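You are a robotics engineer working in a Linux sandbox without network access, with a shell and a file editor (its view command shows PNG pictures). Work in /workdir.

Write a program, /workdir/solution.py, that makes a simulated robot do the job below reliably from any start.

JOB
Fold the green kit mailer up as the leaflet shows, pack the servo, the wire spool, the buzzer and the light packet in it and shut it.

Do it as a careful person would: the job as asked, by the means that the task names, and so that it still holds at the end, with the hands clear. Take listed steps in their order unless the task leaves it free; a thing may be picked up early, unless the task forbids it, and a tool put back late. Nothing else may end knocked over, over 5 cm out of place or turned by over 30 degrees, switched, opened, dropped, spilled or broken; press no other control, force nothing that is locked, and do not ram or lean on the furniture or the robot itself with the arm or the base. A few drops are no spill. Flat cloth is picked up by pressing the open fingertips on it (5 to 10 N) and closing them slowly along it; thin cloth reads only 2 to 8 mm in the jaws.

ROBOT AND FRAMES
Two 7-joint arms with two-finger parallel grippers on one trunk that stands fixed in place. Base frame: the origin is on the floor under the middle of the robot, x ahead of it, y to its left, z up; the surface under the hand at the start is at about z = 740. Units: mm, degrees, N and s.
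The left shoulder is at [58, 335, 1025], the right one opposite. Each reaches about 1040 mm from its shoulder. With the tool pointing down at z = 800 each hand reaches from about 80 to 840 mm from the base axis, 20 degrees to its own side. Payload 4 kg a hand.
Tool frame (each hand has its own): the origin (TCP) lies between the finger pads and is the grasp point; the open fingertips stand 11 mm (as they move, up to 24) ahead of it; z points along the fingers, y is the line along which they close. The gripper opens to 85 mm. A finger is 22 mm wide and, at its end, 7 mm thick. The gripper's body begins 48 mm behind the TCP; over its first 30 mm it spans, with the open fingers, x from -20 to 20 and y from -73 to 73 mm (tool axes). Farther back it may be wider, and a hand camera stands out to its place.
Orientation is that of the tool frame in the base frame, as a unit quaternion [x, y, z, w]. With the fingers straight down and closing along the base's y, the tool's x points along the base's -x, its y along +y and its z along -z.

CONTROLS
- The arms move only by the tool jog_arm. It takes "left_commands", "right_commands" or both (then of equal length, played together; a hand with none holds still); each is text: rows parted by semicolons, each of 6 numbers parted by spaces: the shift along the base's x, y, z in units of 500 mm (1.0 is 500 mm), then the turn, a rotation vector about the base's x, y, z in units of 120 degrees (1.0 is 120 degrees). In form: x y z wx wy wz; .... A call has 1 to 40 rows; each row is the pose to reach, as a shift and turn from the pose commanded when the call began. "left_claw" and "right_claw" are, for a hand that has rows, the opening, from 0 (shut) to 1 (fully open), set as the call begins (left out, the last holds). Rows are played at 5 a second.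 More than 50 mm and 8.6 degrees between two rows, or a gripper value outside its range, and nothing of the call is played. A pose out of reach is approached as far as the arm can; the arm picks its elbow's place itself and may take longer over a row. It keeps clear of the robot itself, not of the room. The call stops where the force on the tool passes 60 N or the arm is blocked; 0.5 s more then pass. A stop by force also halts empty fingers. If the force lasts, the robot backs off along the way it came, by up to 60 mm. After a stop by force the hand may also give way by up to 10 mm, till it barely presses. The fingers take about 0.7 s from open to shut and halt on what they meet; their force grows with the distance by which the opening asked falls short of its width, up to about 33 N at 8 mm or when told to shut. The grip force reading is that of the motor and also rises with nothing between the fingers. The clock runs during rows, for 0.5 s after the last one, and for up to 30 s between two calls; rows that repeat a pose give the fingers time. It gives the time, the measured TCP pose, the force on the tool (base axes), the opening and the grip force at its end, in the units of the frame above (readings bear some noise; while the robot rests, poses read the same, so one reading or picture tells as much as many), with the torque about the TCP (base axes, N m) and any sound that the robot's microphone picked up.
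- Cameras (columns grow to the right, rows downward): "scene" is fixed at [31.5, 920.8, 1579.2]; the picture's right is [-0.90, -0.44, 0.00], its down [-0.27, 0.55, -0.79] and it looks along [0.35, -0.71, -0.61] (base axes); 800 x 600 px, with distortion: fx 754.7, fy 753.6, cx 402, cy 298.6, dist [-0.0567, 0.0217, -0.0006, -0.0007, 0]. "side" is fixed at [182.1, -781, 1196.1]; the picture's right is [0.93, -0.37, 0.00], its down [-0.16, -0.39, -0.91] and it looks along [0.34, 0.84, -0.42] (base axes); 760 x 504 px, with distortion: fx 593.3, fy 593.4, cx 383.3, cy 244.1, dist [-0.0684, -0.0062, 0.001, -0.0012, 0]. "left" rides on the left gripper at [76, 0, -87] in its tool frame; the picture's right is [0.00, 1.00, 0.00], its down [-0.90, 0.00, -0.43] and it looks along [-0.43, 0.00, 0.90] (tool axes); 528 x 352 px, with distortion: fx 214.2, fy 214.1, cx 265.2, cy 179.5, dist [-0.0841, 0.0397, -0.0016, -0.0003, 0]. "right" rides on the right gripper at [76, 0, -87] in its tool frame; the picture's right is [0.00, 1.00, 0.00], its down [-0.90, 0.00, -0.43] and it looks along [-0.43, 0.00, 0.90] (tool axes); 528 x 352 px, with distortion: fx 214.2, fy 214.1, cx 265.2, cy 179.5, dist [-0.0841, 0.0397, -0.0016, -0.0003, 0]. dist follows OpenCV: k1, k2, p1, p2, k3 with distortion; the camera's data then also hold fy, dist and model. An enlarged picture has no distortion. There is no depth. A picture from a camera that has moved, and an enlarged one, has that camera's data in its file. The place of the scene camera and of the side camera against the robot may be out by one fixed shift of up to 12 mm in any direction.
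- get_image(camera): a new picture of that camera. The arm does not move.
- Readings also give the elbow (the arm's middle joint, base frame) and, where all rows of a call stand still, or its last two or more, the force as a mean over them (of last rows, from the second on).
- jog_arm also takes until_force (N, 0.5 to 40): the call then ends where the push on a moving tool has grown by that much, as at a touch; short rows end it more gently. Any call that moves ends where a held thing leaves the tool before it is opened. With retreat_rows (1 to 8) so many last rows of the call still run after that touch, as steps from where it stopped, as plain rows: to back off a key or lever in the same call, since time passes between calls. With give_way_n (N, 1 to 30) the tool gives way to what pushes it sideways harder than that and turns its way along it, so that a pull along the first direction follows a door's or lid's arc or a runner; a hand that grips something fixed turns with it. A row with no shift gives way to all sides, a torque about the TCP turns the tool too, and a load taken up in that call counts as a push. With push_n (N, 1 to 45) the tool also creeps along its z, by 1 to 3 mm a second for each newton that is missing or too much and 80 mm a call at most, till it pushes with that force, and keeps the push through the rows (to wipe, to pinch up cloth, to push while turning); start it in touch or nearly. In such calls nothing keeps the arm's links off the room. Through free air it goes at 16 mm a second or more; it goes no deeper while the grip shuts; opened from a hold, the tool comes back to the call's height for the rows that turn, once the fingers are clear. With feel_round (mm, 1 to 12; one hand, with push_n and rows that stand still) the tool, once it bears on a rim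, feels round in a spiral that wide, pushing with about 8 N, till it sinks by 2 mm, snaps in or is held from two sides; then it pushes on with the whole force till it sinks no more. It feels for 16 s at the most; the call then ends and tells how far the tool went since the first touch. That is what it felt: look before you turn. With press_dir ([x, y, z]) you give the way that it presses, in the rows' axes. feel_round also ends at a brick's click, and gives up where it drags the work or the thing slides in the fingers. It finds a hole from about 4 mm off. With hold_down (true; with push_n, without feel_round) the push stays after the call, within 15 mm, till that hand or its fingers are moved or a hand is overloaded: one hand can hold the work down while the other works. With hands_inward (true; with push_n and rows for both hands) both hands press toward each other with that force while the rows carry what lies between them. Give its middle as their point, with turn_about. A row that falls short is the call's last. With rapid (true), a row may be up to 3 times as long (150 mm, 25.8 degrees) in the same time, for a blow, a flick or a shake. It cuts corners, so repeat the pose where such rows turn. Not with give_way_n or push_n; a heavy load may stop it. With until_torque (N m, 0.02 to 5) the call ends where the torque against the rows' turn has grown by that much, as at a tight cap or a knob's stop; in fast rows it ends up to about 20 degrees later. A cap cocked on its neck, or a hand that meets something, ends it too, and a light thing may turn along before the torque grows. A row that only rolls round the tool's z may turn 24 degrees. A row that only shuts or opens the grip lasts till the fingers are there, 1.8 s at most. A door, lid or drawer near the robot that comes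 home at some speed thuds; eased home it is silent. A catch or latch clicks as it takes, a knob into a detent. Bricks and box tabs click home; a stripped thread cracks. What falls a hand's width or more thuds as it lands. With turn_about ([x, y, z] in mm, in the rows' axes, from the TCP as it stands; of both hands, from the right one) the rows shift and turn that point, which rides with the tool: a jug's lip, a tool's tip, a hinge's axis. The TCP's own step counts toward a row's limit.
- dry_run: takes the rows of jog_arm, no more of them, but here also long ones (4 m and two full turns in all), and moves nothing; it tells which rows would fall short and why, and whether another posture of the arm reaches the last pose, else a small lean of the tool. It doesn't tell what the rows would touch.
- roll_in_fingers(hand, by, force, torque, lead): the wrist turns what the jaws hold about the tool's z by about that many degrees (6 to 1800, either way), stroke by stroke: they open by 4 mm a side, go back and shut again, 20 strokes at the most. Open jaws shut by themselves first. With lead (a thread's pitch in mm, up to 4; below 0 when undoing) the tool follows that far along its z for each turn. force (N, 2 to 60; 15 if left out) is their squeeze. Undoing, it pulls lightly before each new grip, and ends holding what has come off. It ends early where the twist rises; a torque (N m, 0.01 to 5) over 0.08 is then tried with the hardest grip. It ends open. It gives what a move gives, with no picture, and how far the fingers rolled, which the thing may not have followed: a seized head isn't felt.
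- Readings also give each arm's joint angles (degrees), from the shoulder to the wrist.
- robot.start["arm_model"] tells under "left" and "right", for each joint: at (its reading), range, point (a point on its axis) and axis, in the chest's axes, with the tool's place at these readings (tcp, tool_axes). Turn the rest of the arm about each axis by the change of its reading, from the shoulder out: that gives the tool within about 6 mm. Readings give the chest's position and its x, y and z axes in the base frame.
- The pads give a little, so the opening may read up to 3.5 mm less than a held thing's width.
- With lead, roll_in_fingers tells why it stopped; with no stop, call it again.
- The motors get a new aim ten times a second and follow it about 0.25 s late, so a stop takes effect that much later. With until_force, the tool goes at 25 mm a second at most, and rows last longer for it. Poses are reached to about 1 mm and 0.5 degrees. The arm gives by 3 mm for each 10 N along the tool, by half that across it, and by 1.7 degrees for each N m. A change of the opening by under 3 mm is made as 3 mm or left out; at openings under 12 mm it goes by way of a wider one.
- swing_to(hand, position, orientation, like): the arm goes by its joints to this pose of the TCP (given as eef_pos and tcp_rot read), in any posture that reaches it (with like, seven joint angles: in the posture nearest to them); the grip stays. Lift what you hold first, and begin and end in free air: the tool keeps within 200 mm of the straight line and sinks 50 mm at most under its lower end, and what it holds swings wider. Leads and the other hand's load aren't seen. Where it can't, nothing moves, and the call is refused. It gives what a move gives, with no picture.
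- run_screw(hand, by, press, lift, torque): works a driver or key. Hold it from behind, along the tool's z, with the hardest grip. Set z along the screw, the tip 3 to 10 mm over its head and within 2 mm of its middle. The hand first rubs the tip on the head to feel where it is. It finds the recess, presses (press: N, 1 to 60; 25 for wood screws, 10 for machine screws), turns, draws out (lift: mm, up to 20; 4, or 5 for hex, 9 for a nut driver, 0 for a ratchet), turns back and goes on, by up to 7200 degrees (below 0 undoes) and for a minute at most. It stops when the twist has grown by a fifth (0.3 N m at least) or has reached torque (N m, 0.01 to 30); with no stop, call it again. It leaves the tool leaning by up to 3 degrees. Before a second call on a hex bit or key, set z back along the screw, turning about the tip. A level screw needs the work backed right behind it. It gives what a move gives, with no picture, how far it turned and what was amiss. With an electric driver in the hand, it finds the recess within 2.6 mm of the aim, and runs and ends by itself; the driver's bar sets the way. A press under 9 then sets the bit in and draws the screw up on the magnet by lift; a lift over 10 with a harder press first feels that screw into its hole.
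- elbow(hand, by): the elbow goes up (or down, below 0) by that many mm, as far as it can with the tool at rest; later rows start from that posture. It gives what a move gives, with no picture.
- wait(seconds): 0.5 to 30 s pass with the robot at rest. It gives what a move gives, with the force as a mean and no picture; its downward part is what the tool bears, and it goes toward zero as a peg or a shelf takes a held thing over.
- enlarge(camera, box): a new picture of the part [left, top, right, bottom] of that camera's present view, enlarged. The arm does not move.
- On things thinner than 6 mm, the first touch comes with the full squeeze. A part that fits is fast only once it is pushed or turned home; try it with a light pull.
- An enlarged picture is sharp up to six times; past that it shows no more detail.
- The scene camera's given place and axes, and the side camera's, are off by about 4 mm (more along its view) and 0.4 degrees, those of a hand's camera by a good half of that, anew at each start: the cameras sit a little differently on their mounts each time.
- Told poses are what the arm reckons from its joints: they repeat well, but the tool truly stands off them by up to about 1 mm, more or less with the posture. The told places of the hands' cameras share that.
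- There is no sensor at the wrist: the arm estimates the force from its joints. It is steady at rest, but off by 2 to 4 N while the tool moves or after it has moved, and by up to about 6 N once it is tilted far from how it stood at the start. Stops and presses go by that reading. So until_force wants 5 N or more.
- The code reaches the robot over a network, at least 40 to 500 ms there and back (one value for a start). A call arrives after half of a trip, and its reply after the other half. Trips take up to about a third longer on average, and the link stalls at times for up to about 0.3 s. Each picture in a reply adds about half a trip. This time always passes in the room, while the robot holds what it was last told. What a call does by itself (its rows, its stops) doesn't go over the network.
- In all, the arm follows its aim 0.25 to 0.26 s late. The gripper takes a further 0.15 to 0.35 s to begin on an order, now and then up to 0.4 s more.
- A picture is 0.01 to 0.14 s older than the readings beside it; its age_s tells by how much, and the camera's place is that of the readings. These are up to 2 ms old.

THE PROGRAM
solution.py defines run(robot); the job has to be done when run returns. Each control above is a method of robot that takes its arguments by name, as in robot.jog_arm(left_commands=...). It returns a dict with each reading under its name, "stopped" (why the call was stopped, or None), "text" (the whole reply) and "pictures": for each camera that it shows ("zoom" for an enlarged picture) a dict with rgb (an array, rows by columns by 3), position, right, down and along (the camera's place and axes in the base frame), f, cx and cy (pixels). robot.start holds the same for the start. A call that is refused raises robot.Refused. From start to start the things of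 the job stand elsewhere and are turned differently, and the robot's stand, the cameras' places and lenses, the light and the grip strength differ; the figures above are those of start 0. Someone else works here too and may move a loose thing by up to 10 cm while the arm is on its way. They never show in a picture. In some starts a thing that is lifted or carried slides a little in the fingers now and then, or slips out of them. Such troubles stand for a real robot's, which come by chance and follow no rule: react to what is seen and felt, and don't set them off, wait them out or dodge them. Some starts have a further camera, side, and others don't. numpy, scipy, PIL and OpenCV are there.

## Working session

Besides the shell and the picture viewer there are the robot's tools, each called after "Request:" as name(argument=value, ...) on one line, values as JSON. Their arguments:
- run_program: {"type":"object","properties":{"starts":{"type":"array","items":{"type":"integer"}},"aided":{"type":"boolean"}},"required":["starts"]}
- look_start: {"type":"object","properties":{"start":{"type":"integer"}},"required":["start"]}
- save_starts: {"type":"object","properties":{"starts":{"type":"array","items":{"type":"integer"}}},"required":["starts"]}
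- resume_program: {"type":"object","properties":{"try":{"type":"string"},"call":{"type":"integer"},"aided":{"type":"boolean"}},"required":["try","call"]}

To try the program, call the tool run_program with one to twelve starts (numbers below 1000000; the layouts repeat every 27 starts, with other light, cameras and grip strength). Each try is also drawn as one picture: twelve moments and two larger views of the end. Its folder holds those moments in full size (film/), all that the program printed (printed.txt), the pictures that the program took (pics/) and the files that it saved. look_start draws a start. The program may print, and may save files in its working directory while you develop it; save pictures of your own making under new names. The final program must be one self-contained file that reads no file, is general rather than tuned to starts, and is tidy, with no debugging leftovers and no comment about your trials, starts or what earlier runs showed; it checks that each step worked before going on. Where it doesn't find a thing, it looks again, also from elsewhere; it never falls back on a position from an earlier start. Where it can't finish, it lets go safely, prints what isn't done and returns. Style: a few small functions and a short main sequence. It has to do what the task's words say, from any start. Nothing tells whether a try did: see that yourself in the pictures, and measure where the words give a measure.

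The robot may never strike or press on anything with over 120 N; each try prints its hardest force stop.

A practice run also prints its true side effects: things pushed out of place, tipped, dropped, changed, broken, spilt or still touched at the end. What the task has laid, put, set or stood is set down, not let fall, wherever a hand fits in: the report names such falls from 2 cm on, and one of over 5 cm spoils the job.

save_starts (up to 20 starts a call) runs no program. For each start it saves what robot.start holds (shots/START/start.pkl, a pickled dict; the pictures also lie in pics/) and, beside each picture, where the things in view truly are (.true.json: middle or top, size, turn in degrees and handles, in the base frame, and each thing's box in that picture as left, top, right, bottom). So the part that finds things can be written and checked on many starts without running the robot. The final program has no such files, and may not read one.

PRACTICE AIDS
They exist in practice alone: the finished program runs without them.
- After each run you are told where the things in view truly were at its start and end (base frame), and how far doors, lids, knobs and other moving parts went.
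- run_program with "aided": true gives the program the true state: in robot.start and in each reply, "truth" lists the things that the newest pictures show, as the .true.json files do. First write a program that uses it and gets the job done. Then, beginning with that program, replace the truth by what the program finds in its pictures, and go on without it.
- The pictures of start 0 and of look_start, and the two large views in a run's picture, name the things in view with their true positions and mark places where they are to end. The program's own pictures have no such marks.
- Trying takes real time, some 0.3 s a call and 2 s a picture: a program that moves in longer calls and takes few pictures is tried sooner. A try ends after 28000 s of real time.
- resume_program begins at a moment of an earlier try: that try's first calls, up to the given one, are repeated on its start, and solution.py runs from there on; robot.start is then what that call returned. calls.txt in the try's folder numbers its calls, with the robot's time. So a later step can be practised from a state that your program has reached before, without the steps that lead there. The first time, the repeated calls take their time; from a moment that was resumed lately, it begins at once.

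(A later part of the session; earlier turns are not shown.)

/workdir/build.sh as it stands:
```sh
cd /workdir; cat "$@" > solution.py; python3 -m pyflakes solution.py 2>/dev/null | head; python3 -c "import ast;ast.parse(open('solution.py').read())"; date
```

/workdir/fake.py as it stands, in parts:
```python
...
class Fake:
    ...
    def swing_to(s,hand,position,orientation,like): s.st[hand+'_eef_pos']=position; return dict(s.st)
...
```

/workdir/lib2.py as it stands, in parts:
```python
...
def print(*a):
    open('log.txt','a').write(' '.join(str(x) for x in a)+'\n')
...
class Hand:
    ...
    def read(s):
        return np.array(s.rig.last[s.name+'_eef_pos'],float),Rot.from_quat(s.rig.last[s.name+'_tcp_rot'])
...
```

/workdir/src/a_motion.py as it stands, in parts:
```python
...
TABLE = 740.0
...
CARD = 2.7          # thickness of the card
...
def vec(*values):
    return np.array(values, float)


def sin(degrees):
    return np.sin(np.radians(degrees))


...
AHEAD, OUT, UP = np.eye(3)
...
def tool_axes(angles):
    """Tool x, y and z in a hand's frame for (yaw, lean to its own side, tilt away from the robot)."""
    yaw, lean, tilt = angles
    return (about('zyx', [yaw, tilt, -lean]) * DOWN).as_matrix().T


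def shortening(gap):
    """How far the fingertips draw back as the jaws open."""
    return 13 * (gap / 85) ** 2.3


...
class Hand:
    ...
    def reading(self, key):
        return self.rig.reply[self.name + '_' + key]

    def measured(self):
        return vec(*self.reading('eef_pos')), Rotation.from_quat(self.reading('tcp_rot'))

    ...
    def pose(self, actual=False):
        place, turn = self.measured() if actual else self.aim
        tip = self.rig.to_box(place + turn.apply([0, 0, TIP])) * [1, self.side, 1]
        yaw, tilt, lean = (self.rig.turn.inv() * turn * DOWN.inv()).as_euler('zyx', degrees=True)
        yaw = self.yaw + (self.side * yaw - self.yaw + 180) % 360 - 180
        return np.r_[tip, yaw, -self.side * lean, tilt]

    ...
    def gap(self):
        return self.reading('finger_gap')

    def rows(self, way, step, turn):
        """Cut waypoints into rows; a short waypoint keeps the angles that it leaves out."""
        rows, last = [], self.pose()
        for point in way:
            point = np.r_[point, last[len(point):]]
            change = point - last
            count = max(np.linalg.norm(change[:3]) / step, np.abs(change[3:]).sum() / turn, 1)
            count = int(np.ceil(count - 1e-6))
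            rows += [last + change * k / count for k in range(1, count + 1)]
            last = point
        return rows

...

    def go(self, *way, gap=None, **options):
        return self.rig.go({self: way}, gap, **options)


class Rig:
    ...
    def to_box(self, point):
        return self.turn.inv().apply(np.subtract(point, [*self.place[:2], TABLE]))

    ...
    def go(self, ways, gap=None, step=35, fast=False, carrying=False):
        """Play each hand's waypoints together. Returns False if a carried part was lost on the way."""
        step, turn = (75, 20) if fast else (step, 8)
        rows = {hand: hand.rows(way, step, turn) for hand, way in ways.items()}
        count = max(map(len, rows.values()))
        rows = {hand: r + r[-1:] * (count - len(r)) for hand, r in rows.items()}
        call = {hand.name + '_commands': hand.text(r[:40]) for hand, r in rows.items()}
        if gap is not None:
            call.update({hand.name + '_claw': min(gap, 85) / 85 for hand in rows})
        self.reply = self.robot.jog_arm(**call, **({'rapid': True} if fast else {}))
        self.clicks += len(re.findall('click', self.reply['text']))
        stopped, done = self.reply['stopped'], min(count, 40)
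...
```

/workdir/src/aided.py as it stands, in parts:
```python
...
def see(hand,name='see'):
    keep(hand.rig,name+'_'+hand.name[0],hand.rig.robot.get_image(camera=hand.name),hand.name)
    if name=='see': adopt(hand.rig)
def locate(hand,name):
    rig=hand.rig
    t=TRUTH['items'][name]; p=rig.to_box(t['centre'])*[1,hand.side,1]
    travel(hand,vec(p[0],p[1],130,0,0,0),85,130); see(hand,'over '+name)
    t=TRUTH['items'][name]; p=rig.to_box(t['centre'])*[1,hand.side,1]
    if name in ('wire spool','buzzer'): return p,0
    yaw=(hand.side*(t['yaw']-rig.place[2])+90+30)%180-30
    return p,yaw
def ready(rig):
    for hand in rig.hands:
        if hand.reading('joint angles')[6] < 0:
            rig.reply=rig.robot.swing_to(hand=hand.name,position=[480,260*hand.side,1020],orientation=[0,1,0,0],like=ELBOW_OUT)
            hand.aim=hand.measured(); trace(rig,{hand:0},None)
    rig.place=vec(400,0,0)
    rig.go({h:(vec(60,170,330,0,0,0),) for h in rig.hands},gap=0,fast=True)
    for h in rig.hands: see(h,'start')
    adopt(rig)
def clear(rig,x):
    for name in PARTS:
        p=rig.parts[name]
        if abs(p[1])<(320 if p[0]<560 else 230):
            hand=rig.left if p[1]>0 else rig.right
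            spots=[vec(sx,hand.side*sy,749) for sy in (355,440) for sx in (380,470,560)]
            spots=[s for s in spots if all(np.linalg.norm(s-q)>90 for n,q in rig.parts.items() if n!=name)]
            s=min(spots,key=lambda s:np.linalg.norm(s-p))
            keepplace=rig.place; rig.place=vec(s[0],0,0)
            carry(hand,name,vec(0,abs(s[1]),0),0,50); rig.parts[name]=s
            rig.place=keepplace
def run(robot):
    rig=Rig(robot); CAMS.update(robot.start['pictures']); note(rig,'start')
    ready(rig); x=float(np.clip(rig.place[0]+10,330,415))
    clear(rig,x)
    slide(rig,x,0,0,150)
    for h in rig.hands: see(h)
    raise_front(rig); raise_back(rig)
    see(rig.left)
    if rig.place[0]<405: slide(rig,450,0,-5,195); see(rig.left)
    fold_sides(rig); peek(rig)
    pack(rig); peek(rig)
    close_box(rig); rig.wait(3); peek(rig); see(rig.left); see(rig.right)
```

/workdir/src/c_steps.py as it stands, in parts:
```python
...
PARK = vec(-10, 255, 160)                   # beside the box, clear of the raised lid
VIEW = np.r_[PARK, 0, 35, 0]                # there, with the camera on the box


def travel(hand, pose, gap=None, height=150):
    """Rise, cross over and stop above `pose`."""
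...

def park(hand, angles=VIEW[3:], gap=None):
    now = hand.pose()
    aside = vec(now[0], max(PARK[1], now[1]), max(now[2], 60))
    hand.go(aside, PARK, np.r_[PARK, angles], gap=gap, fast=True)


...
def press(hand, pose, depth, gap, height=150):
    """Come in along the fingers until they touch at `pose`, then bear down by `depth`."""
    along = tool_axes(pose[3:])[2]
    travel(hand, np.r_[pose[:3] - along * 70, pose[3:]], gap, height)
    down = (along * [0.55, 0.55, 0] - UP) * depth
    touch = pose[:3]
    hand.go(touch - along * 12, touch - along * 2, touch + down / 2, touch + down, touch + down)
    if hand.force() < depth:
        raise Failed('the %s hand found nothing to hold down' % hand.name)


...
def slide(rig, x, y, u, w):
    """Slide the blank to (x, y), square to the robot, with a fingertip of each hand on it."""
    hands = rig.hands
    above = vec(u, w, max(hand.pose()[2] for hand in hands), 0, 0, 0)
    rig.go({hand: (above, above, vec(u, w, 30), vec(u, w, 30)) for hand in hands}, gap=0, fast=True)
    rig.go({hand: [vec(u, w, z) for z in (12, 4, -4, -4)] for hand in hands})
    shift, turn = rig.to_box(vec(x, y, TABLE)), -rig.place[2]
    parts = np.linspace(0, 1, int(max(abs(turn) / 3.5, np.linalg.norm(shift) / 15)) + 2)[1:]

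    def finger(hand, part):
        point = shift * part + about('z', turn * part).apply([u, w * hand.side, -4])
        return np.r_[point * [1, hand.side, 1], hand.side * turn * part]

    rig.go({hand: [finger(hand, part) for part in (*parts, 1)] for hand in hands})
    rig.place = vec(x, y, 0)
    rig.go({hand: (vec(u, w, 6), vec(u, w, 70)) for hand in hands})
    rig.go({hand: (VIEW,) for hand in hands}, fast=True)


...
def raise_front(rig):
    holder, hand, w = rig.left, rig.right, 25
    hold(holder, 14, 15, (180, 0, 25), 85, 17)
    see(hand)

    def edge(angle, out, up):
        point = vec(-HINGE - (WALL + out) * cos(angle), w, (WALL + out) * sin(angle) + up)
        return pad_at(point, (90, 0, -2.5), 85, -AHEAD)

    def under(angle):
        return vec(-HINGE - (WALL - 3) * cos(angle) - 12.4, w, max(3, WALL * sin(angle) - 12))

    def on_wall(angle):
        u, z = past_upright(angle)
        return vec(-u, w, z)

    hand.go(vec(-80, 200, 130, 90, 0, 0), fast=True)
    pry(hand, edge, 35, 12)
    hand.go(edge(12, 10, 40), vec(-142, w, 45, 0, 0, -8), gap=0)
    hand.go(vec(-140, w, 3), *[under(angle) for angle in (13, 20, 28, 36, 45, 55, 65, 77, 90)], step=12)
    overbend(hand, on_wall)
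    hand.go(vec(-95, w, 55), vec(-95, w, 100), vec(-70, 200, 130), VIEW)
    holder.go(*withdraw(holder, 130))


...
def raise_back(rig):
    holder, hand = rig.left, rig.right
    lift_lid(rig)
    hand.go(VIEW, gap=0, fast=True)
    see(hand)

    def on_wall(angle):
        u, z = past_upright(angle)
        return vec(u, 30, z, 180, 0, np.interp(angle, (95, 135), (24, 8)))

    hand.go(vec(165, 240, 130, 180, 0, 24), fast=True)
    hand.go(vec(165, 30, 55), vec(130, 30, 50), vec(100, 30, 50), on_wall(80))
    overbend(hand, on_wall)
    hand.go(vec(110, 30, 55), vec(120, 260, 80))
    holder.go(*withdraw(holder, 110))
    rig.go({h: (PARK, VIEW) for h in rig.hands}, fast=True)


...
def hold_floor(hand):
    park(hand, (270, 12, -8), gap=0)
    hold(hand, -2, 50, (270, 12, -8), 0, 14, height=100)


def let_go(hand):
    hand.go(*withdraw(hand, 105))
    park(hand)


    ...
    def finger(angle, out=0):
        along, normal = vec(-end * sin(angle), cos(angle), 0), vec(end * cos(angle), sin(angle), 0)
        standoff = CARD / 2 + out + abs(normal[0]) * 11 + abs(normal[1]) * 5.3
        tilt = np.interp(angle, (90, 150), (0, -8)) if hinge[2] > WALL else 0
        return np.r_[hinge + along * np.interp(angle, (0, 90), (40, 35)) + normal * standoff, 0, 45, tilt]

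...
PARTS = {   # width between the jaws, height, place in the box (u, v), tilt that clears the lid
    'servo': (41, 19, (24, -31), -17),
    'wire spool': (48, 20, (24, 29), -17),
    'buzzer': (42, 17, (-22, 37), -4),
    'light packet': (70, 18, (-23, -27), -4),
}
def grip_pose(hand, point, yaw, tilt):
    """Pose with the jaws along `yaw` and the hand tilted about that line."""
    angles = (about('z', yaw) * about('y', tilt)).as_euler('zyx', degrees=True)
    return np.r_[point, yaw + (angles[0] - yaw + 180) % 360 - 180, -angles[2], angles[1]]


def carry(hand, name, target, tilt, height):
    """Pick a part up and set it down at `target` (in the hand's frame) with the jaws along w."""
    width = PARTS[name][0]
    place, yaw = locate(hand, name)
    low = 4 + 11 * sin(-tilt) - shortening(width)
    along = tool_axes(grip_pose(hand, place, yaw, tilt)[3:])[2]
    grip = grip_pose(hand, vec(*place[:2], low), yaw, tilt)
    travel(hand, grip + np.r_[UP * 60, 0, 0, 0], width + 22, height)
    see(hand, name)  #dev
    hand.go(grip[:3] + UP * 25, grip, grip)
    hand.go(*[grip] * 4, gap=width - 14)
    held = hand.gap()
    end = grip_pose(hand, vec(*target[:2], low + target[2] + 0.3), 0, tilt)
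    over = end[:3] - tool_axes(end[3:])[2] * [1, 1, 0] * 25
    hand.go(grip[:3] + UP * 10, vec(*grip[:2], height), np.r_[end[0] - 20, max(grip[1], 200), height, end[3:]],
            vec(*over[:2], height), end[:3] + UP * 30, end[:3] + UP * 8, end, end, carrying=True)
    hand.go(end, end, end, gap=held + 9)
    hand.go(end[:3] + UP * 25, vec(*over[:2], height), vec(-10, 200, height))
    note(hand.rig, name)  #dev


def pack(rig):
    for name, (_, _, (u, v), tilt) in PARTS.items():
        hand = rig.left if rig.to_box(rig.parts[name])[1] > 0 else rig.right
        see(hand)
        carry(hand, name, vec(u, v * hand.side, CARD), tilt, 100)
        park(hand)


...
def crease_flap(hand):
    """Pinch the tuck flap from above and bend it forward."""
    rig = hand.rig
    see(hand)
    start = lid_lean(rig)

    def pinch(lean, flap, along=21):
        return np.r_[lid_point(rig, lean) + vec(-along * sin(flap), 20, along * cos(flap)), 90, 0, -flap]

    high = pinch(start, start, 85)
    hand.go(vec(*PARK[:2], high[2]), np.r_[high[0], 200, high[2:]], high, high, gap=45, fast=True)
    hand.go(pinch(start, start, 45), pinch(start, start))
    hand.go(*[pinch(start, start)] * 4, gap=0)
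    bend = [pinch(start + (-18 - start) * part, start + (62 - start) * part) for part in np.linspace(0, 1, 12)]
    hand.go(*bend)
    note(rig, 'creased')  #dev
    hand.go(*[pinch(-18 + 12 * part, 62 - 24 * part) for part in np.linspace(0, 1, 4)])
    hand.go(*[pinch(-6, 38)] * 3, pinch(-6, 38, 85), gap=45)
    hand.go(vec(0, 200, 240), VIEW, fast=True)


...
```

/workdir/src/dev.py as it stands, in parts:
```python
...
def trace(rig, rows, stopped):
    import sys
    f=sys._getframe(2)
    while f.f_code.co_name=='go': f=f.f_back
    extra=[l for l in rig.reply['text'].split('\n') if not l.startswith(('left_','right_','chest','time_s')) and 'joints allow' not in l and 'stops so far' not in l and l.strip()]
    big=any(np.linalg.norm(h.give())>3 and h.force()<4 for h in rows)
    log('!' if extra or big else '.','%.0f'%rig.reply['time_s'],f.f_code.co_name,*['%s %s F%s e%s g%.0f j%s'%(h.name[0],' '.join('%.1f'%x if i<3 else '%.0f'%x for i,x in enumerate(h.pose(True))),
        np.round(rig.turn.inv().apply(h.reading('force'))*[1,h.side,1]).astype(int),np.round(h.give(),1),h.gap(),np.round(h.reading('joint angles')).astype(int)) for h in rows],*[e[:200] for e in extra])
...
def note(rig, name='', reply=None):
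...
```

```bash
cd /workdir && python3 - <<'E'
import pickle,glob
for f in sorted(glob.glob('runs/040_start7/s*buzz*.pkl'))+sorted(glob.glob('runs/040_start7/s*light*.pkl')):
    d=pickle.load(open(f,'rb')); print(f,d['truth'].get('buzzer',{}).get('centre'),d['tool']['right'][0].round())
s=open('src/a_motion.py').read()
s=s.replace("def rows(self, way, step, turn):","def rows(self, way, step):").replace("np.abs(change[3:]).sum() / turn, 1)","np.abs(change[3:]).sum() / 8.3, 1)")
s=s.replace("""        step, turn = (75, 20) if fast else (step, 8)
        rows = {hand: hand.rows(way, step, turn) for""","""        rows = {hand: hand.rows(way, 65 if fast else step) for""")
s=s.replace('''    def go(self, *way, gap=None, **options):
''','''    def swing(self, like):
        """Take the posture nearest to these joint angles, with the tool where it is."""
        place, turn = self.aim
        try:
            self.rig.reply = self.rig.robot.swing_to(
                hand=self.name, position=list(place), orientation=list(turn.as_quat()), like=like)
        except self.rig.robot.Refused:
            return
        self.aim = self.measured()
        trace(self.rig, [self], None)  #dev

    def go(self, *way, gap=None, **options):
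''')
open('src/a_motion.py','w').write(s)
s=open('src/c_steps.py').read()
s=s.replace('''def park(hand, angles=VIEW[3:], gap=None):
    now = hand.pose()
    aside = vec(now[0], max(PARK[1], now[1]), max(now[2], 60))
    hand.go(aside, PARK, np.r_[PARK, angles], gap=gap, fast=True)
''','''def park(*hands, angles=VIEW[3:], gap=None):
    """Go out to the side, and undo any drift of the elbow there."""
    def way(now):
        return vec(now[0], max(PARK[1], now[1]), max(now[2], 60)), PARK, np.r_[PARK, angles]

    hands[0].rig.go({hand: way(hand.pose()) for hand in hands}, gap, fast=True)
    for hand in hands:
        if angles[0] == 0 and abs(hand.reading('joint angles')[2] - VIEW_POSTURE[2]) > 15:
            hand.swing(VIEW_POSTURE)
''')
s=s.replace("with the camera on the box\n","with the camera on the box\nVIEW_POSTURE = [-58, 54, -80, 116, 30, 50, 146]\n")
s=s.replace("    down = (along * [0.55","    if pose[3] <= 180 and hand.reading('joint angles')[2] > -10:\n        hand.swing([10, 45, -45, 100, 30, 50, 115 - pose[3]])\n    down = (along * [0.55")
s=s.replace("    rig.go({hand: (VIEW,) for hand in hands}, fast=True)\n","    park(*hands)\n")
s=s.replace("    rig.go({h: (PARK, VIEW) for h in rig.hands}, fast=True)\n","    park(*rig.hands)\n")
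s=s.replace("vec(-70, 200, 130), VIEW)\n","vec(-70, 200, 130))\n    park(hand)\n")
s=s.replace("    hand.go(VIEW, gap=0, fast=True)\n","    park(hand, gap=0)\n")
s=s.replace("    hand.go(vec(0, 200, 240), VIEW, fast=True)\n","    park(hand)\n")
s=s.replace("park(hand, (270, 12, -8), gap=0)","park(hand, angles=(270, 12, -8), gap=0)")
s=s.replace("shift, turn = rig.to_box(vec(x, y, TABLE)), -rig.place[2]","shift, turn = rig.to_box(vec(x, y, TABLE)) * 1.18, -rig.place[2] * 1.18    # the fingers creep on the card")
s=s.replace("    rig.place = vec(x, y, 0)\n    rig.go({hand: (vec(u, w, 6), vec(u, w, 70)) for hand in hands})\n","    rig.go({hand: (finger(hand, 1)[:3] + UP * 10, finger(hand, 1)[:3] + UP * 74) for hand in hands})\n    rig.place = vec(x, y, 0)\n")
a=s.index('def carry('); e=s.index('def pack(')
s=s[:a]+'''def grasp(hand, name, tilt, height):
    """Close the fingers on a part where it is last seen. Returns the pose of the grasp, or None on a miss."""
    width = PARTS[name][0]
    low = 4 + 11 * sin(-tilt) - shortening(width)
    place, yaw = locate(hand, name)
    for _ in range(3):
        grip = grip_pose(hand, vec(*place[:2], low), yaw, tilt)
        travel(hand, grip + np.r_[UP * 55, 0, 0, 0], width + 22, height)
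        expected, (place, yaw) = place, locate(hand, name)
        if np.linalg.norm(place - expected) < 15:
            break
    grip = grip_pose(hand, vec(*place[:2], low), yaw, tilt)
    hand.go(grip + np.r_[UP * 40, 0, 0, 0], grip[:3] + UP * 20, grip, grip)
    hand.go(*[grip] * 4, gap=width - 14)
    if width - 6 < hand.gap() < width + 16:
        return grip
    hand.go(grip, grip, grip[:3] + UP * 100, gap=width + 22)
    return None


def carry(hand, name, target, tilt, height):
    """Pick a part up and set it down at `target` with the jaws along w. Returns whether it got there."""
    grip = grasp(hand, name, tilt, height)
    if grip is None:
        return False
    held = hand.gap()
    end = grip_pose(hand, vec(*target[:2], grip[2] + target[2] + 0.3), 0, tilt)
    over = vec(*(end[:3] - tool_axes(end[3:])[2] * 25)[:2], height)
    side = np.r_[end[0] - 20, max(grip[1], 200), height, end[3:]]
    kept = hand.go(grip[:3] + UP * 10, vec(*grip[:2], height), side, over, carrying=True)
    kept = kept and hand.gap() > held - 5 and hand.go(end[:3] + UP * 30, end[:3] + UP * 8, end, end, carrying=True)
    now = hand.pose()
    hand.go(now, now, now, gap=held + 9)
    hand.go(now[:3] + UP * 25, vec(*(over if kept else now)[:2], max(height, now[2] + 25)))
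    note(hand.rig, name)  #dev
    return kept


'''+s[e:]
s=s.replace('''        see(hand)
        carry(hand, name, vec(u, v * hand.side, CARD), tilt, 100)
        park(hand)
''','''        for _ in range(3):
            see(hand)
            done = carry(hand, name, vec(u, v * hand.side, CARD), tilt, 100)
            park(hand)
            if done:
                break
''')
open('src/c_steps.py','w').write(s)
s=open('src/aided.py').read()
s=s.replace("    travel(hand,vec(p[0],p[1],130,0,0,0),85,130); see(hand,'over '+name)\n","    if np.linalg.norm(hand.pose()[:2]-p[:2])>60: travel(hand,vec(p[0],p[1],130,0,0,0),85,130)\n    see(hand,'over '+name)\n")
s=s.replace("            carry(hand,name,vec(0,abs(s[1]),0),0,50); rig.parts[name]=s","            for _ in range(3):\n                if carry(hand,name,vec(0,abs(s[1]),0),0,50): break\n            rig.parts[name]=s")
s=s.replace("x=float(np.clip(rig.place[0]+10,330,415))","x=float(np.clip(rig.place[0]+10-1.3*abs(rig.place[2]),325,415))")
s=s.replace("""    slide(rig,x,0,0,150)
    for h in rig.hands: see(h)
""","""    for _ in range(3):
        slide(rig,x,0,0,150)
        for h in rig.hands: see(h)
        if abs(rig.place[0]-x)<15 and abs(rig.place[1])<15 and abs(rig.place[2])<4: break
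""")
s=s.replace("hand.aim=hand.measured(); trace(rig,{hand:0},None)","hand.aim=hand.measured(); trace(rig,[hand],None)")
open('src/aided.py','w').write(s)
E
./build.sh src/a_motion.py src/c_steps.py src/dev.py src/aided.py; python3 fake.py 24 2>&1 | tail -1
```

```text
runs/040_start7/s05_over_buzzer_r.pkl [394.0, -276.0, 748.0] [ 393. -276.  894.]
runs/040_start7/s06_buzzer_r.pkl [394.0, -276.0, 748.0] [ 393. -276.  826.]
runs/040_start7/s07_over_light_packet_r.pkl [313.0, -245.0, 748.0] [ 525. -253.  894.]
runs/040_start7/s08_light_packet_r.pkl [313.0, -245.0, 748.0] [ 524. -253.  820.]
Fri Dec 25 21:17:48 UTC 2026
763.2000000000007 292
```

Request:
run_program(starts=[24,0,7,13], aided=true)

```text
start 24: the program crashed; ended at 482 s after 189 calls; force stops 1, the hardest at 69 N; side effects: none; picture: runs/042_start24/film.png
truly, at the start (base frame, mm): green kit mailer middle [317.0, 10.0, 741.0], turned -89.0 degrees; servo middle [415.0, 286.0, 749.0], turned 97.0 degrees; green kit mailer inside top [321.0, 11.0, 743.0], turned -89.0 degrees; wire spool middle [531.0, 265.0, 750.0], turned -140.0 degrees; buzzer middle [606.0, -196.0, 748.0], turned 93.0 degrees; light packet middle [487.0, -267.0, 749.0], turned 116.0 degrees; green kit mailer right lid wing middle [493.0, -97.0, 741.0], turned to 0.0 degrees (shut 90.0, open 0.0); green kit mailer left lid wing middle [490.0, 123.0, 741.0], turned to 0.0 degrees (shut 90.0, open 0.0); green kit mailer right back ear middle [405.0, -108.0, 741.0], turned to 0.0 degrees (shut 90.0, open 0.0); green kit mailer left back ear middle [402.0, 132.0, 741.0], turned to 0.0 degrees (shut 90.0, open 0.0); green kit mailer right inner wall middle [319.0, -189.0, 741.0], turned to 0.0 degrees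 (shut 90.0, open 0.0); green kit mailer right wall top middle [319.0, -154.0, 741.0], turned to 0.0 degrees (shut 90.0, open 0.0); green kit mailer left inner wall middle [314.0, 210.0, 741.0], turned to 0.0 degrees (shut 90.0, open 0.0); green kit mailer right outer wall middle [318.0, -120.0, 741.0], turned to -0.0 degrees (shut 90.0, open 0.0); green kit mailer left wall top middle [314.0, 175.0, 741.0], turned to 0.0 degrees (shut 90.0, open 0.0); green kit mailer lid middle [491.0, 13.0, 741.0], turned to -0.0 degrees (shut 90.0, open 0.0)
truly, at the end (base frame, mm): green kit mailer middle [457.0, -12.0, 741.0], turned -88.0 degrees; servo middle [380.0, 355.0, 749.0], turned 90.0 degrees; green kit mailer inside top [461.0, -11.0, 743.0], turned -88.0 degrees; wire spool middle [561.0, 356.0, 750.0], turned -140.0 degrees; buzzer middle [561.0, -355.0, 748.0], turned 93.0 degrees; light packet middle [380.0, -354.0, 749.0], turned 90.0 degrees; green kit mailer front wall middle [401.0, -13.0, 773.0], turned to 91.0 degrees (shut 90.0, open 0.0); green kit mailer right front ear middle [428.0, -108.0, 771.0], turned to 88.7 degrees (shut 90.0, open 0.0); green kit mailer right back ear middle [490.0, -107.0, 772.0], turned to 86.8 degrees (shut 90.0, open 0.0); green kit mailer right inner wall middle [459.0, -121.0, 811.0], turned to 64.5 degrees (shut 90.0, open 0.0); green kit mailer back wall middle [513.0, -10.0, 773.0], turned to 90.1 degrees (shut 90.0, open 0.0); green kit mailer right outer wall middle [460.0, -130.0, 766.0], turned to 51.3 degrees (shut 90.0, open 0.0); green kit mailer right wall top middle [460.0, -149.0, 794.0], turned to 39.2 degrees (shut 90.0, open 0.0); green kit mailer lid middle [512.0, -10.0, 859.0], turned to 0.5 degrees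 (shut 90.0, open 0.0); green kit mailer right lid wing middle [515.0, -120.0, 860.0], turned to -0.0 degrees (shut 90.0, open 0.0); green kit mailer left front ear middle [423.0, 84.0, 771.0], turned to 86.8 degrees (shut 90.0, open 0.0)
truly, parts that move: green kit mailer right lid wing turns from 90 (shut) to 0 (open) degrees: 0 at the start, 0 to 8.2 on the way, -0 at the end; green kit mailer left lid wing turns from 90 (shut) to 0 (open) degrees: 0 at the start, 0 to 0 on the way, -0 at the end; green kit mailer right back ear turns from 90 (shut) to 0 (open) degrees: 0 at the start, -68.8 to 145.5 on the way, 86.8 at the end; green kit mailer left back ear turns from 90 (shut) to 0 (open) degrees: 0 at the start, -68.8 to 145.7 on the way, 83.5 at the end; green kit mailer right inner wall turns from 90 (shut) to 0 (open) degrees: 0 at the start, 0 to 111 on the way, 64.5 at the end; green kit mailer right wall top turns from 90 (shut) to 0 (open) degrees: 0 at the start, -0.5 to 87.2 on the way, 39.2 at the end; green kit mailer left inner wall turns from 90 (shut) to 0 (open) degrees: 0 at the start, 0 to 25 on the way, 9.3 at the end; green kit mailer right outer wall turns from 90 (shut) to 0 (open) degrees: -0 at the start, -0.1 to 90.5 on the way, 51.3 at the end
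Traceback (most recent call last):
  File "solution.py", line 723, in run
    fold_sides(rig); peek(rig)
    ~~~~~~~~~~^^^^^
  File "solution.py", line 477, in fold_sides
    hold_floor(holder)
    ~~~~~~~~~~^^^^^^^^
  File "solution.py", line 396, in hold_floor
    hold(hand, -2, 50, (270, 12, -8), 0, 14, height=100)
    ~~~~^^^^^^^^^^^^^^^^^^^^^^^^^^^^^^^^^^^^^^^^^^^^^^^^
  File "solution.py", line 240, in hold
    press(hand, np.r_[vec(u, w, lift) + z * shortening(gap), angles], depth, gap, height)
    ~~~~~^^^^^^^^^^^^^^^^^^^^^^^^^^^^^^^^^^^^^^^^^^^^^^^^^^^^^^^^^^^^^^^^^^^^^^^^^^^^^^^^
  File "solution.py", line 231, in press
    hand.go(touch - along * 12, touch - along * 2, touch + down / 2, touch + down, touch + down)
    ~~~~~~~^^^^^^^^^^^^^^^^^^^^^^^^^^^^^^^^^^^^^^^^^^^^^^^^^^^^^^^^^^^^^^^^^^^^^^^^^^^^^^^^^^^^^
  File "solution.py", line 132, in go
    return self.rig.go({self: way}, gap, **options)
           ~~~~~~~~~~~^^^^^^^^^^^^^^^^^^^^^^^^^^^^^
  File "solution.py", line 180, in go
    raise Failed('the hand was stopped: %s' % stopped)
<run_path>.Failed: the hand was stopped: stopped in row 6 (right hand): the force on the tool passed its limit at 69 N (the readings are from after the stop); the commanded pose is now the measured one

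start 0: the program ran to its end; ended at 712 s after 270 calls; force stops 0; side effects: none; picture: runs/042_start0/film.png
truly, at the start (base frame, mm): green kit mailer middle [407.0, 42.0, 741.0], turned -91.0 degrees; servo middle [498.0, 348.0, 749.0], turned 148.0 degrees; green kit mailer inside top [411.0, 42.0, 743.0], turned -91.0 degrees; wire spool middle [597.0, 232.0, 750.0], turned 51.0 degrees; buzzer middle [467.0, -369.0, 748.0], turned 72.0 degrees; light packet middle [706.0, -250.0, 749.0], turned -162.0 degrees; green kit mailer right back ear middle [492.0, -79.0, 741.0], turned to 0.0 degrees (shut 90.0, open 0.0); green kit mailer left back ear middle [496.0, 161.0, 741.0], turned to 0.0 degrees (shut 90.0, open 0.0); green kit mailer left inner wall middle [411.0, 242.0, 741.0], turned to 0.0 degrees (shut 90.0, open 0.0); green kit mailer right inner wall middle [404.0, -157.0, 741.0], turned to 0.0 degrees (shut 90.0, open 0.0); green kit mailer left lid wing middle [584.0, 150.0, 741.0], turned to 0.0 degrees (shut 90.0, open 0.0); green kit mailer right wall top middle [404.0, -122.0, 741.0], turned to 0.0 degrees (shut 90.0, open 0.0); green kit mailer right lid wing middle [580.0, -71.0, 741.0], turned to 0.0 degrees (shut 90.0, open 0.0); green kit mailer left wall top middle [410.0, 207.0, 741.0], turned to 0.0 degrees (shut 90.0, open 0.0); green kit mailer right outer wall middle [405.0, -88.0, 741.0], turned to -0.0 degrees (shut 90.0, open 0.0); green kit mailer left outer wall middle [410.0, 172.0, 741.0], turned to -0.0 degrees (shut 90.0, open 0.0)
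truly, at the end (base frame, mm): green kit mailer middle [396.0, -24.0, 741.0], turned -96.0 degrees; servo middle [416.0, -62.0, 752.0], turned 83.0 degrees; green kit mailer inside top [400.0, -25.0, 743.0], turned -96.0 degrees; wire spool middle [424.0, -2.0, 753.0], turned 37.0 degrees; buzzer middle [373.0, 8.0, 751.0], turned 72.0 degrees; light packet middle [369.0, -49.0, 752.0], turned -97.0 degrees; green kit mailer right lid wing middle [400.0, -136.0, 844.0], turned to -7.1 degrees (shut 90.0, open 0.0); green kit mailer right inner wall middle [382.0, -162.0, 797.0], turned to 74.3 degrees (shut 90.0, open 0.0); green kit mailer left inner wall middle [410.0, 103.0, 810.0], turned to 63.6 degrees (shut 90.0, open 0.0); green kit mailer right wall top middle [380.0, -181.0, 771.0], turned to 33.4 degrees (shut 90.0, open 0.0); green kit mailer left wall top middle [412.0, 123.0, 785.0], turned to 30.9 degrees (shut 90.0, open 0.0); green kit mailer left lid wing middle [404.0, 62.0, 824.0], turned to 91.0 degrees (shut 90.0, open 0.0); green kit mailer right outer wall middle [383.0, -151.0, 755.0], turned to 25.0 degrees (shut 90.0, open 0.0); green kit mailer left outer wall middle [409.0, 98.0, 762.0], turned to 39.4 degrees (shut 90.0, open 0.0); green kit mailer right back ear middle [417.0, -124.0, 771.0], turned to 86.1 degrees (shut 90.0, open 0.0); green kit mailer right front ear middle [346.0, -118.0, 777.0], turned to 83.3 degrees (shut 90.0, open 0.0)
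truly, parts that move: green kit mailer right back ear turns from 90 (shut) to 0 (open) degrees: 0 at the start, -71 to 147.7 on the way, 86.1 at the end; green kit mailer left back ear turns from 90 (shut) to 0 (open) degrees: 0 at the start, -71 to 172 on the way, 145 at the end; green kit mailer left inner wall turns from 90 (shut) to 0 (open) degrees: 0 at the start, 0 to 111.9 on the way, 63.6 at the end; green kit mailer right inner wall turns from 90 (shut) to 0 (open) degrees: 0 at the start, 0 to 113.3 on the way, 74.3 at the end; green kit mailer left lid wing turns from 90 (shut) to 0 (open) degrees: 0 at the start, 0 to 159 on the way, 91 at the end; green kit mailer right wall top turns from 90 (shut) to 0 (open) degrees: 0 at the start, 0 to 60.9 on the way, 33.4 at the end; green kit mailer right lid wing turns from 90 (shut) to 0 (open) degrees: 0 at the start, -16.9 to 7.8 on the way, -7.1 at the end; green kit mailer left wall top turns from 90 (shut) to 0 (open) degrees: 0 at the start, -0.5 to 62.4 on the way, 30.9 at the end

start 7: the program ran to its end; ended at 707 s after 305 calls; force stops 0; side effects: none; picture: runs/042_start7/film.png
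truly, at the start (base frame, mm): green kit mailer middle [362.0, 75.0, 741.0], turned -94.0 degrees; servo middle [482.0, 383.0, 749.0], turned -99.0 degrees; green kit mailer inside top [366.0, 74.0, 743.0], turned -94.0 degrees; wire spool middle [525.0, 263.0, 750.0], turned 125.0 degrees; buzzer middle [394.0, -276.0, 748.0], turned -99.0 degrees; light packet middle [525.0, -252.0, 749.0], turned 5.0 degrees; green kit mailer right lid wing middle [529.0, -46.0, 741.0], turned to 0.0 degrees (shut 90.0, open 0.0); green kit mailer right back ear middle [441.0, -51.0, 741.0], turned to 0.0 degrees (shut 90.0, open 0.0); green kit mailer right inner wall middle [349.0, -124.0, 741.0], turned to 0.0 degrees (shut 90.0, open 0.0); green kit mailer right wall top middle [351.0, -90.0, 741.0], turned to 0.0 degrees (shut 90.0, open 0.0); green kit mailer right outer wall middle [354.0, -55.0, 741.0], turned to -0.0 degrees (shut 90.0, open 0.0); green kit mailer left lid wing middle [543.0, 174.0, 741.0], turned to 0.0 degrees (shut 90.0, open 0.0); green kit mailer left inner wall middle [374.0, 273.0, 741.0], turned to 0.0 degrees (shut 90.0, open 0.0); green kit mailer left back ear middle [456.0, 189.0, 741.0], turned to 0.0 degrees (shut 90.0, open 0.0); green kit mailer lid middle [536.0, 64.0, 741.0], turned to -0.0 degrees (shut 90.0, open 0.0); green kit mailer left wall top middle [372.0, 239.0, 741.0], turned to 0.0 degrees (shut 90.0, open 0.0)
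truly, at the end (base frame, mm): green kit mailer middle [403.0, -28.0, 741.0], turned -93.0 degrees; servo middle [420.0, -59.0, 752.0], turned -94.0 degrees; green kit mailer inside top [407.0, -28.0, 743.0], turned -93.0 degrees; wire spool middle [423.0, -4.0, 753.0], turned 122.0 degrees; buzzer middle [379.0, 20.0, 751.0], turned -102.0 degrees; light packet middle [375.0, -48.0, 752.0], turned 86.0 degrees; green kit mailer right lid wing middle [412.0, -138.0, 842.0], turned to -12.4 degrees (shut 90.0, open 0.0); green kit mailer left wall top middle [411.0, 119.0, 785.0], turned to 54.1 degrees (shut 90.0, open 0.0); green kit mailer right wall top middle [398.0, -123.0, 804.0], turned to 93.0 degrees (shut 90.0, open 0.0); green kit mailer left lid wing middle [431.0, 73.0, 852.0], turned to -48.6 degrees (shut 90.0, open 0.0); green kit mailer left inner wall middle [410.0, 90.0, 798.0], turned to 67.6 degrees (shut 90.0, open 0.0); green kit mailer right outer wall middle [398.0, -126.0, 773.0], turned to 89.6 degrees (shut 90.0, open 0.0); green kit mailer right inner wall middle [399.0, -119.0, 773.0], turned to 86.3 degrees (shut 90.0, open 0.0); green kit mailer right back ear middle [429.0, -124.0, 771.0], turned to 89.5 degrees (shut 90.0, open 0.0); green kit mailer right front ear middle [366.0, -121.0, 772.0], turned to 89.5 degrees (shut 90.0, open 0.0); green kit mailer left outer wall middle [410.0, 95.0, 761.0], turned to 38.9 degrees (shut 90.0, open 0.0)
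truly, parts that move: green kit mailer right lid wing turns from 90 (shut) to 0 (open) degrees: 0 at the start, -12.4 to 8.5 on the way, -12.4 at the end; green kit mailer right back ear turns from 90 (shut) to 0 (open) degrees: 0 at the start, -72.6 to 145.8 on the way, 89.5 at the end; green kit mailer right inner wall turns from 90 (shut) to 0 (open) degrees: 0 at the start, 0 to 109.5 on the way, 86.3 at the end; green kit mailer right wall top turns from 90 (shut) to 0 (open) degrees: 0 at the start, -0.3 to 93 on the way, 93 at the end; green kit mailer right outer wall turns from 90 (shut) to 0 (open) degrees: -0 at the start, -0.1 to 90.4 on the way, 89.6 at the end; green kit mailer left lid wing turns from 90 (shut) to 0 (open) degrees: 0 at the start, -84 to 0.1 on the way, -48.6 at the end; green kit mailer left inner wall turns from 90 (shut) to 0 (open) degrees: 0 at the start, 0 to 110.3 on the way, 67.6 at the end; green kit mailer left back ear turns from 90 (shut) to 0 (open) degrees: 0 at the start, -72.6 to 145.4 on the way, 86.6 at the end

start 13: the program ran to its end; ended at 723 s after 310 calls; force stops 0; side effects: none; picture: runs/042_start13/film.png
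truly, at the start (base frame, mm): green kit mailer middle [397.0, 135.0, 741.0], turned -55.0 degrees; servo middle [500.0, 412.0, 749.0], turned -111.0 degrees; green kit mailer inside top [400.0, 137.0, 743.0], turned -55.0 degrees; wire spool middle [376.0, 378.0, 750.0], turned 20.0 degrees; buzzer middle [496.0, -224.0, 748.0], turned -34.0 degrees; light packet middle [552.0, -138.0, 749.0], turned -62.0 degrees; green kit mailer right inner wall middle [512.0, -28.0, 741.0], turned to 0.0 degrees (shut 90.0, open 0.0); green kit mailer right wall top middle [492.0, 0.0, 741.0], turned to 0.0 degrees (shut 90.0, open 0.0); green kit mailer right outer wall middle [472.0, 28.0, 741.0], turned to -0.0 degrees (shut 90.0, open 0.0); leaflet middle [750.0, 27.0, 873.0], turned -96.0 degrees; green kit mailer right front ear middle [395.0, -13.0, 741.0], turned to -0.0 degrees (shut 90.0, open 0.0); green kit mailer right back ear middle [537.0, 87.0, 741.0], turned to 0.0 degrees (shut 90.0, open 0.0); green kit mailer left lid wing middle [476.0, 326.0, 741.0], turned to 0.0 degrees (shut 90.0, open 0.0); green kit mailer tuck flap middle [607.0, 283.0, 741.0], turned to -0.0 degrees (shut 90.0, open 0.0); green kit mailer lid middle [539.0, 235.0, 741.0], turned to -0.0 degrees (shut 90.0, open 0.0); green kit mailer left back ear middle [398.0, 283.0, 741.0], turned to 0.0 degrees (shut 90.0, open 0.0)
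truly, at the end (base frame, mm): green kit mailer middle [404.0, 18.0, 741.0], turned -100.0 degrees; servo middle [411.0, -46.0, 752.0], turned -88.0 degrees; green kit mailer inside top [408.0, 17.0, 743.0], turned -100.0 degrees; wire spool middle [366.0, -21.0, 753.0], turned 84.0 degrees; buzzer middle [386.0, 59.0, 751.0], turned 9.0 degrees; light packet middle [377.0, -4.0, 772.0], turned -100.0 degrees; green kit mailer right lid wing middle [401.0, -93.0, 844.0], turned to -15.4 degrees (shut 90.0, open 0.0); green kit mailer left wall top middle [431.0, 162.0, 785.0], turned to 54.8 degrees (shut 90.0, open 0.0); green kit mailer left lid wing middle [446.0, 114.0, 853.0], turned to -49.8 degrees (shut 90.0, open 0.0); green kit mailer right wall top middle [387.0, -76.0, 805.0], turned to 88.3 degrees (shut 90.0, open 0.0); green kit mailer left inner wall middle [425.0, 133.0, 798.0], turned to 67.7 degrees (shut 90.0, open 0.0); green kit mailer right outer wall middle [387.0, -79.0, 773.0], turned to 89.6 degrees (shut 90.0, open 0.0); green kit mailer right back ear middle [417.0, -81.0, 771.0], turned to 89.5 degrees (shut 90.0, open 0.0); green kit mailer right inner wall middle [388.0, -72.0, 774.0], turned to 91.1 degrees (shut 90.0, open 0.0); green kit mailer right front ear middle [356.0, -70.0, 772.0], turned to 89.5 degrees (shut 90.0, open 0.0); green kit mailer left outer wall middle [426.0, 139.0, 762.0], turned to 39.2 degrees (shut 90.0, open 0.0)
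truly, parts that move: green kit mailer right inner wall turns from 90 (shut) to 0 (open) degrees: 0 at the start, 0 to 110.2 on the way, 91.1 at the end; green kit mailer right wall top turns from 90 (shut) to 0 (open) degrees: 0 at the start, -0.2 to 89.5 on the way, 88.3 at the end; green kit mailer right outer wall turns from 90 (shut) to 0 (open) degrees: -0 at the start, -0.1 to 90.4 on the way, 89.6 at the end; green kit mailer right front ear turns from 90 (shut) to 0 (open) degrees: -0 at the start, -56.3 to 146.2 on the way, 89.5 at the end; green kit mailer right back ear turns from 90 (shut) to 0 (open) degrees: 0 at the start, -62.4 to 142 on the way, 89.5 at the end; green kit mailer left lid wing turns from 90 (shut) to 0 (open) degrees: 0 at the start, -86.2 to 1.5 on the way, -49.8 at the end; green kit mailer tuck flap turns from 90 (shut) to 0 (open) degrees: -0 at the start, -0 to 76.1 on the way, 28.9 at the end; green kit mailer lid turns from 90 (shut) to 0 (open) degrees: -0 at the start, -12 to 86.9 on the way, 49.6 at the end
```

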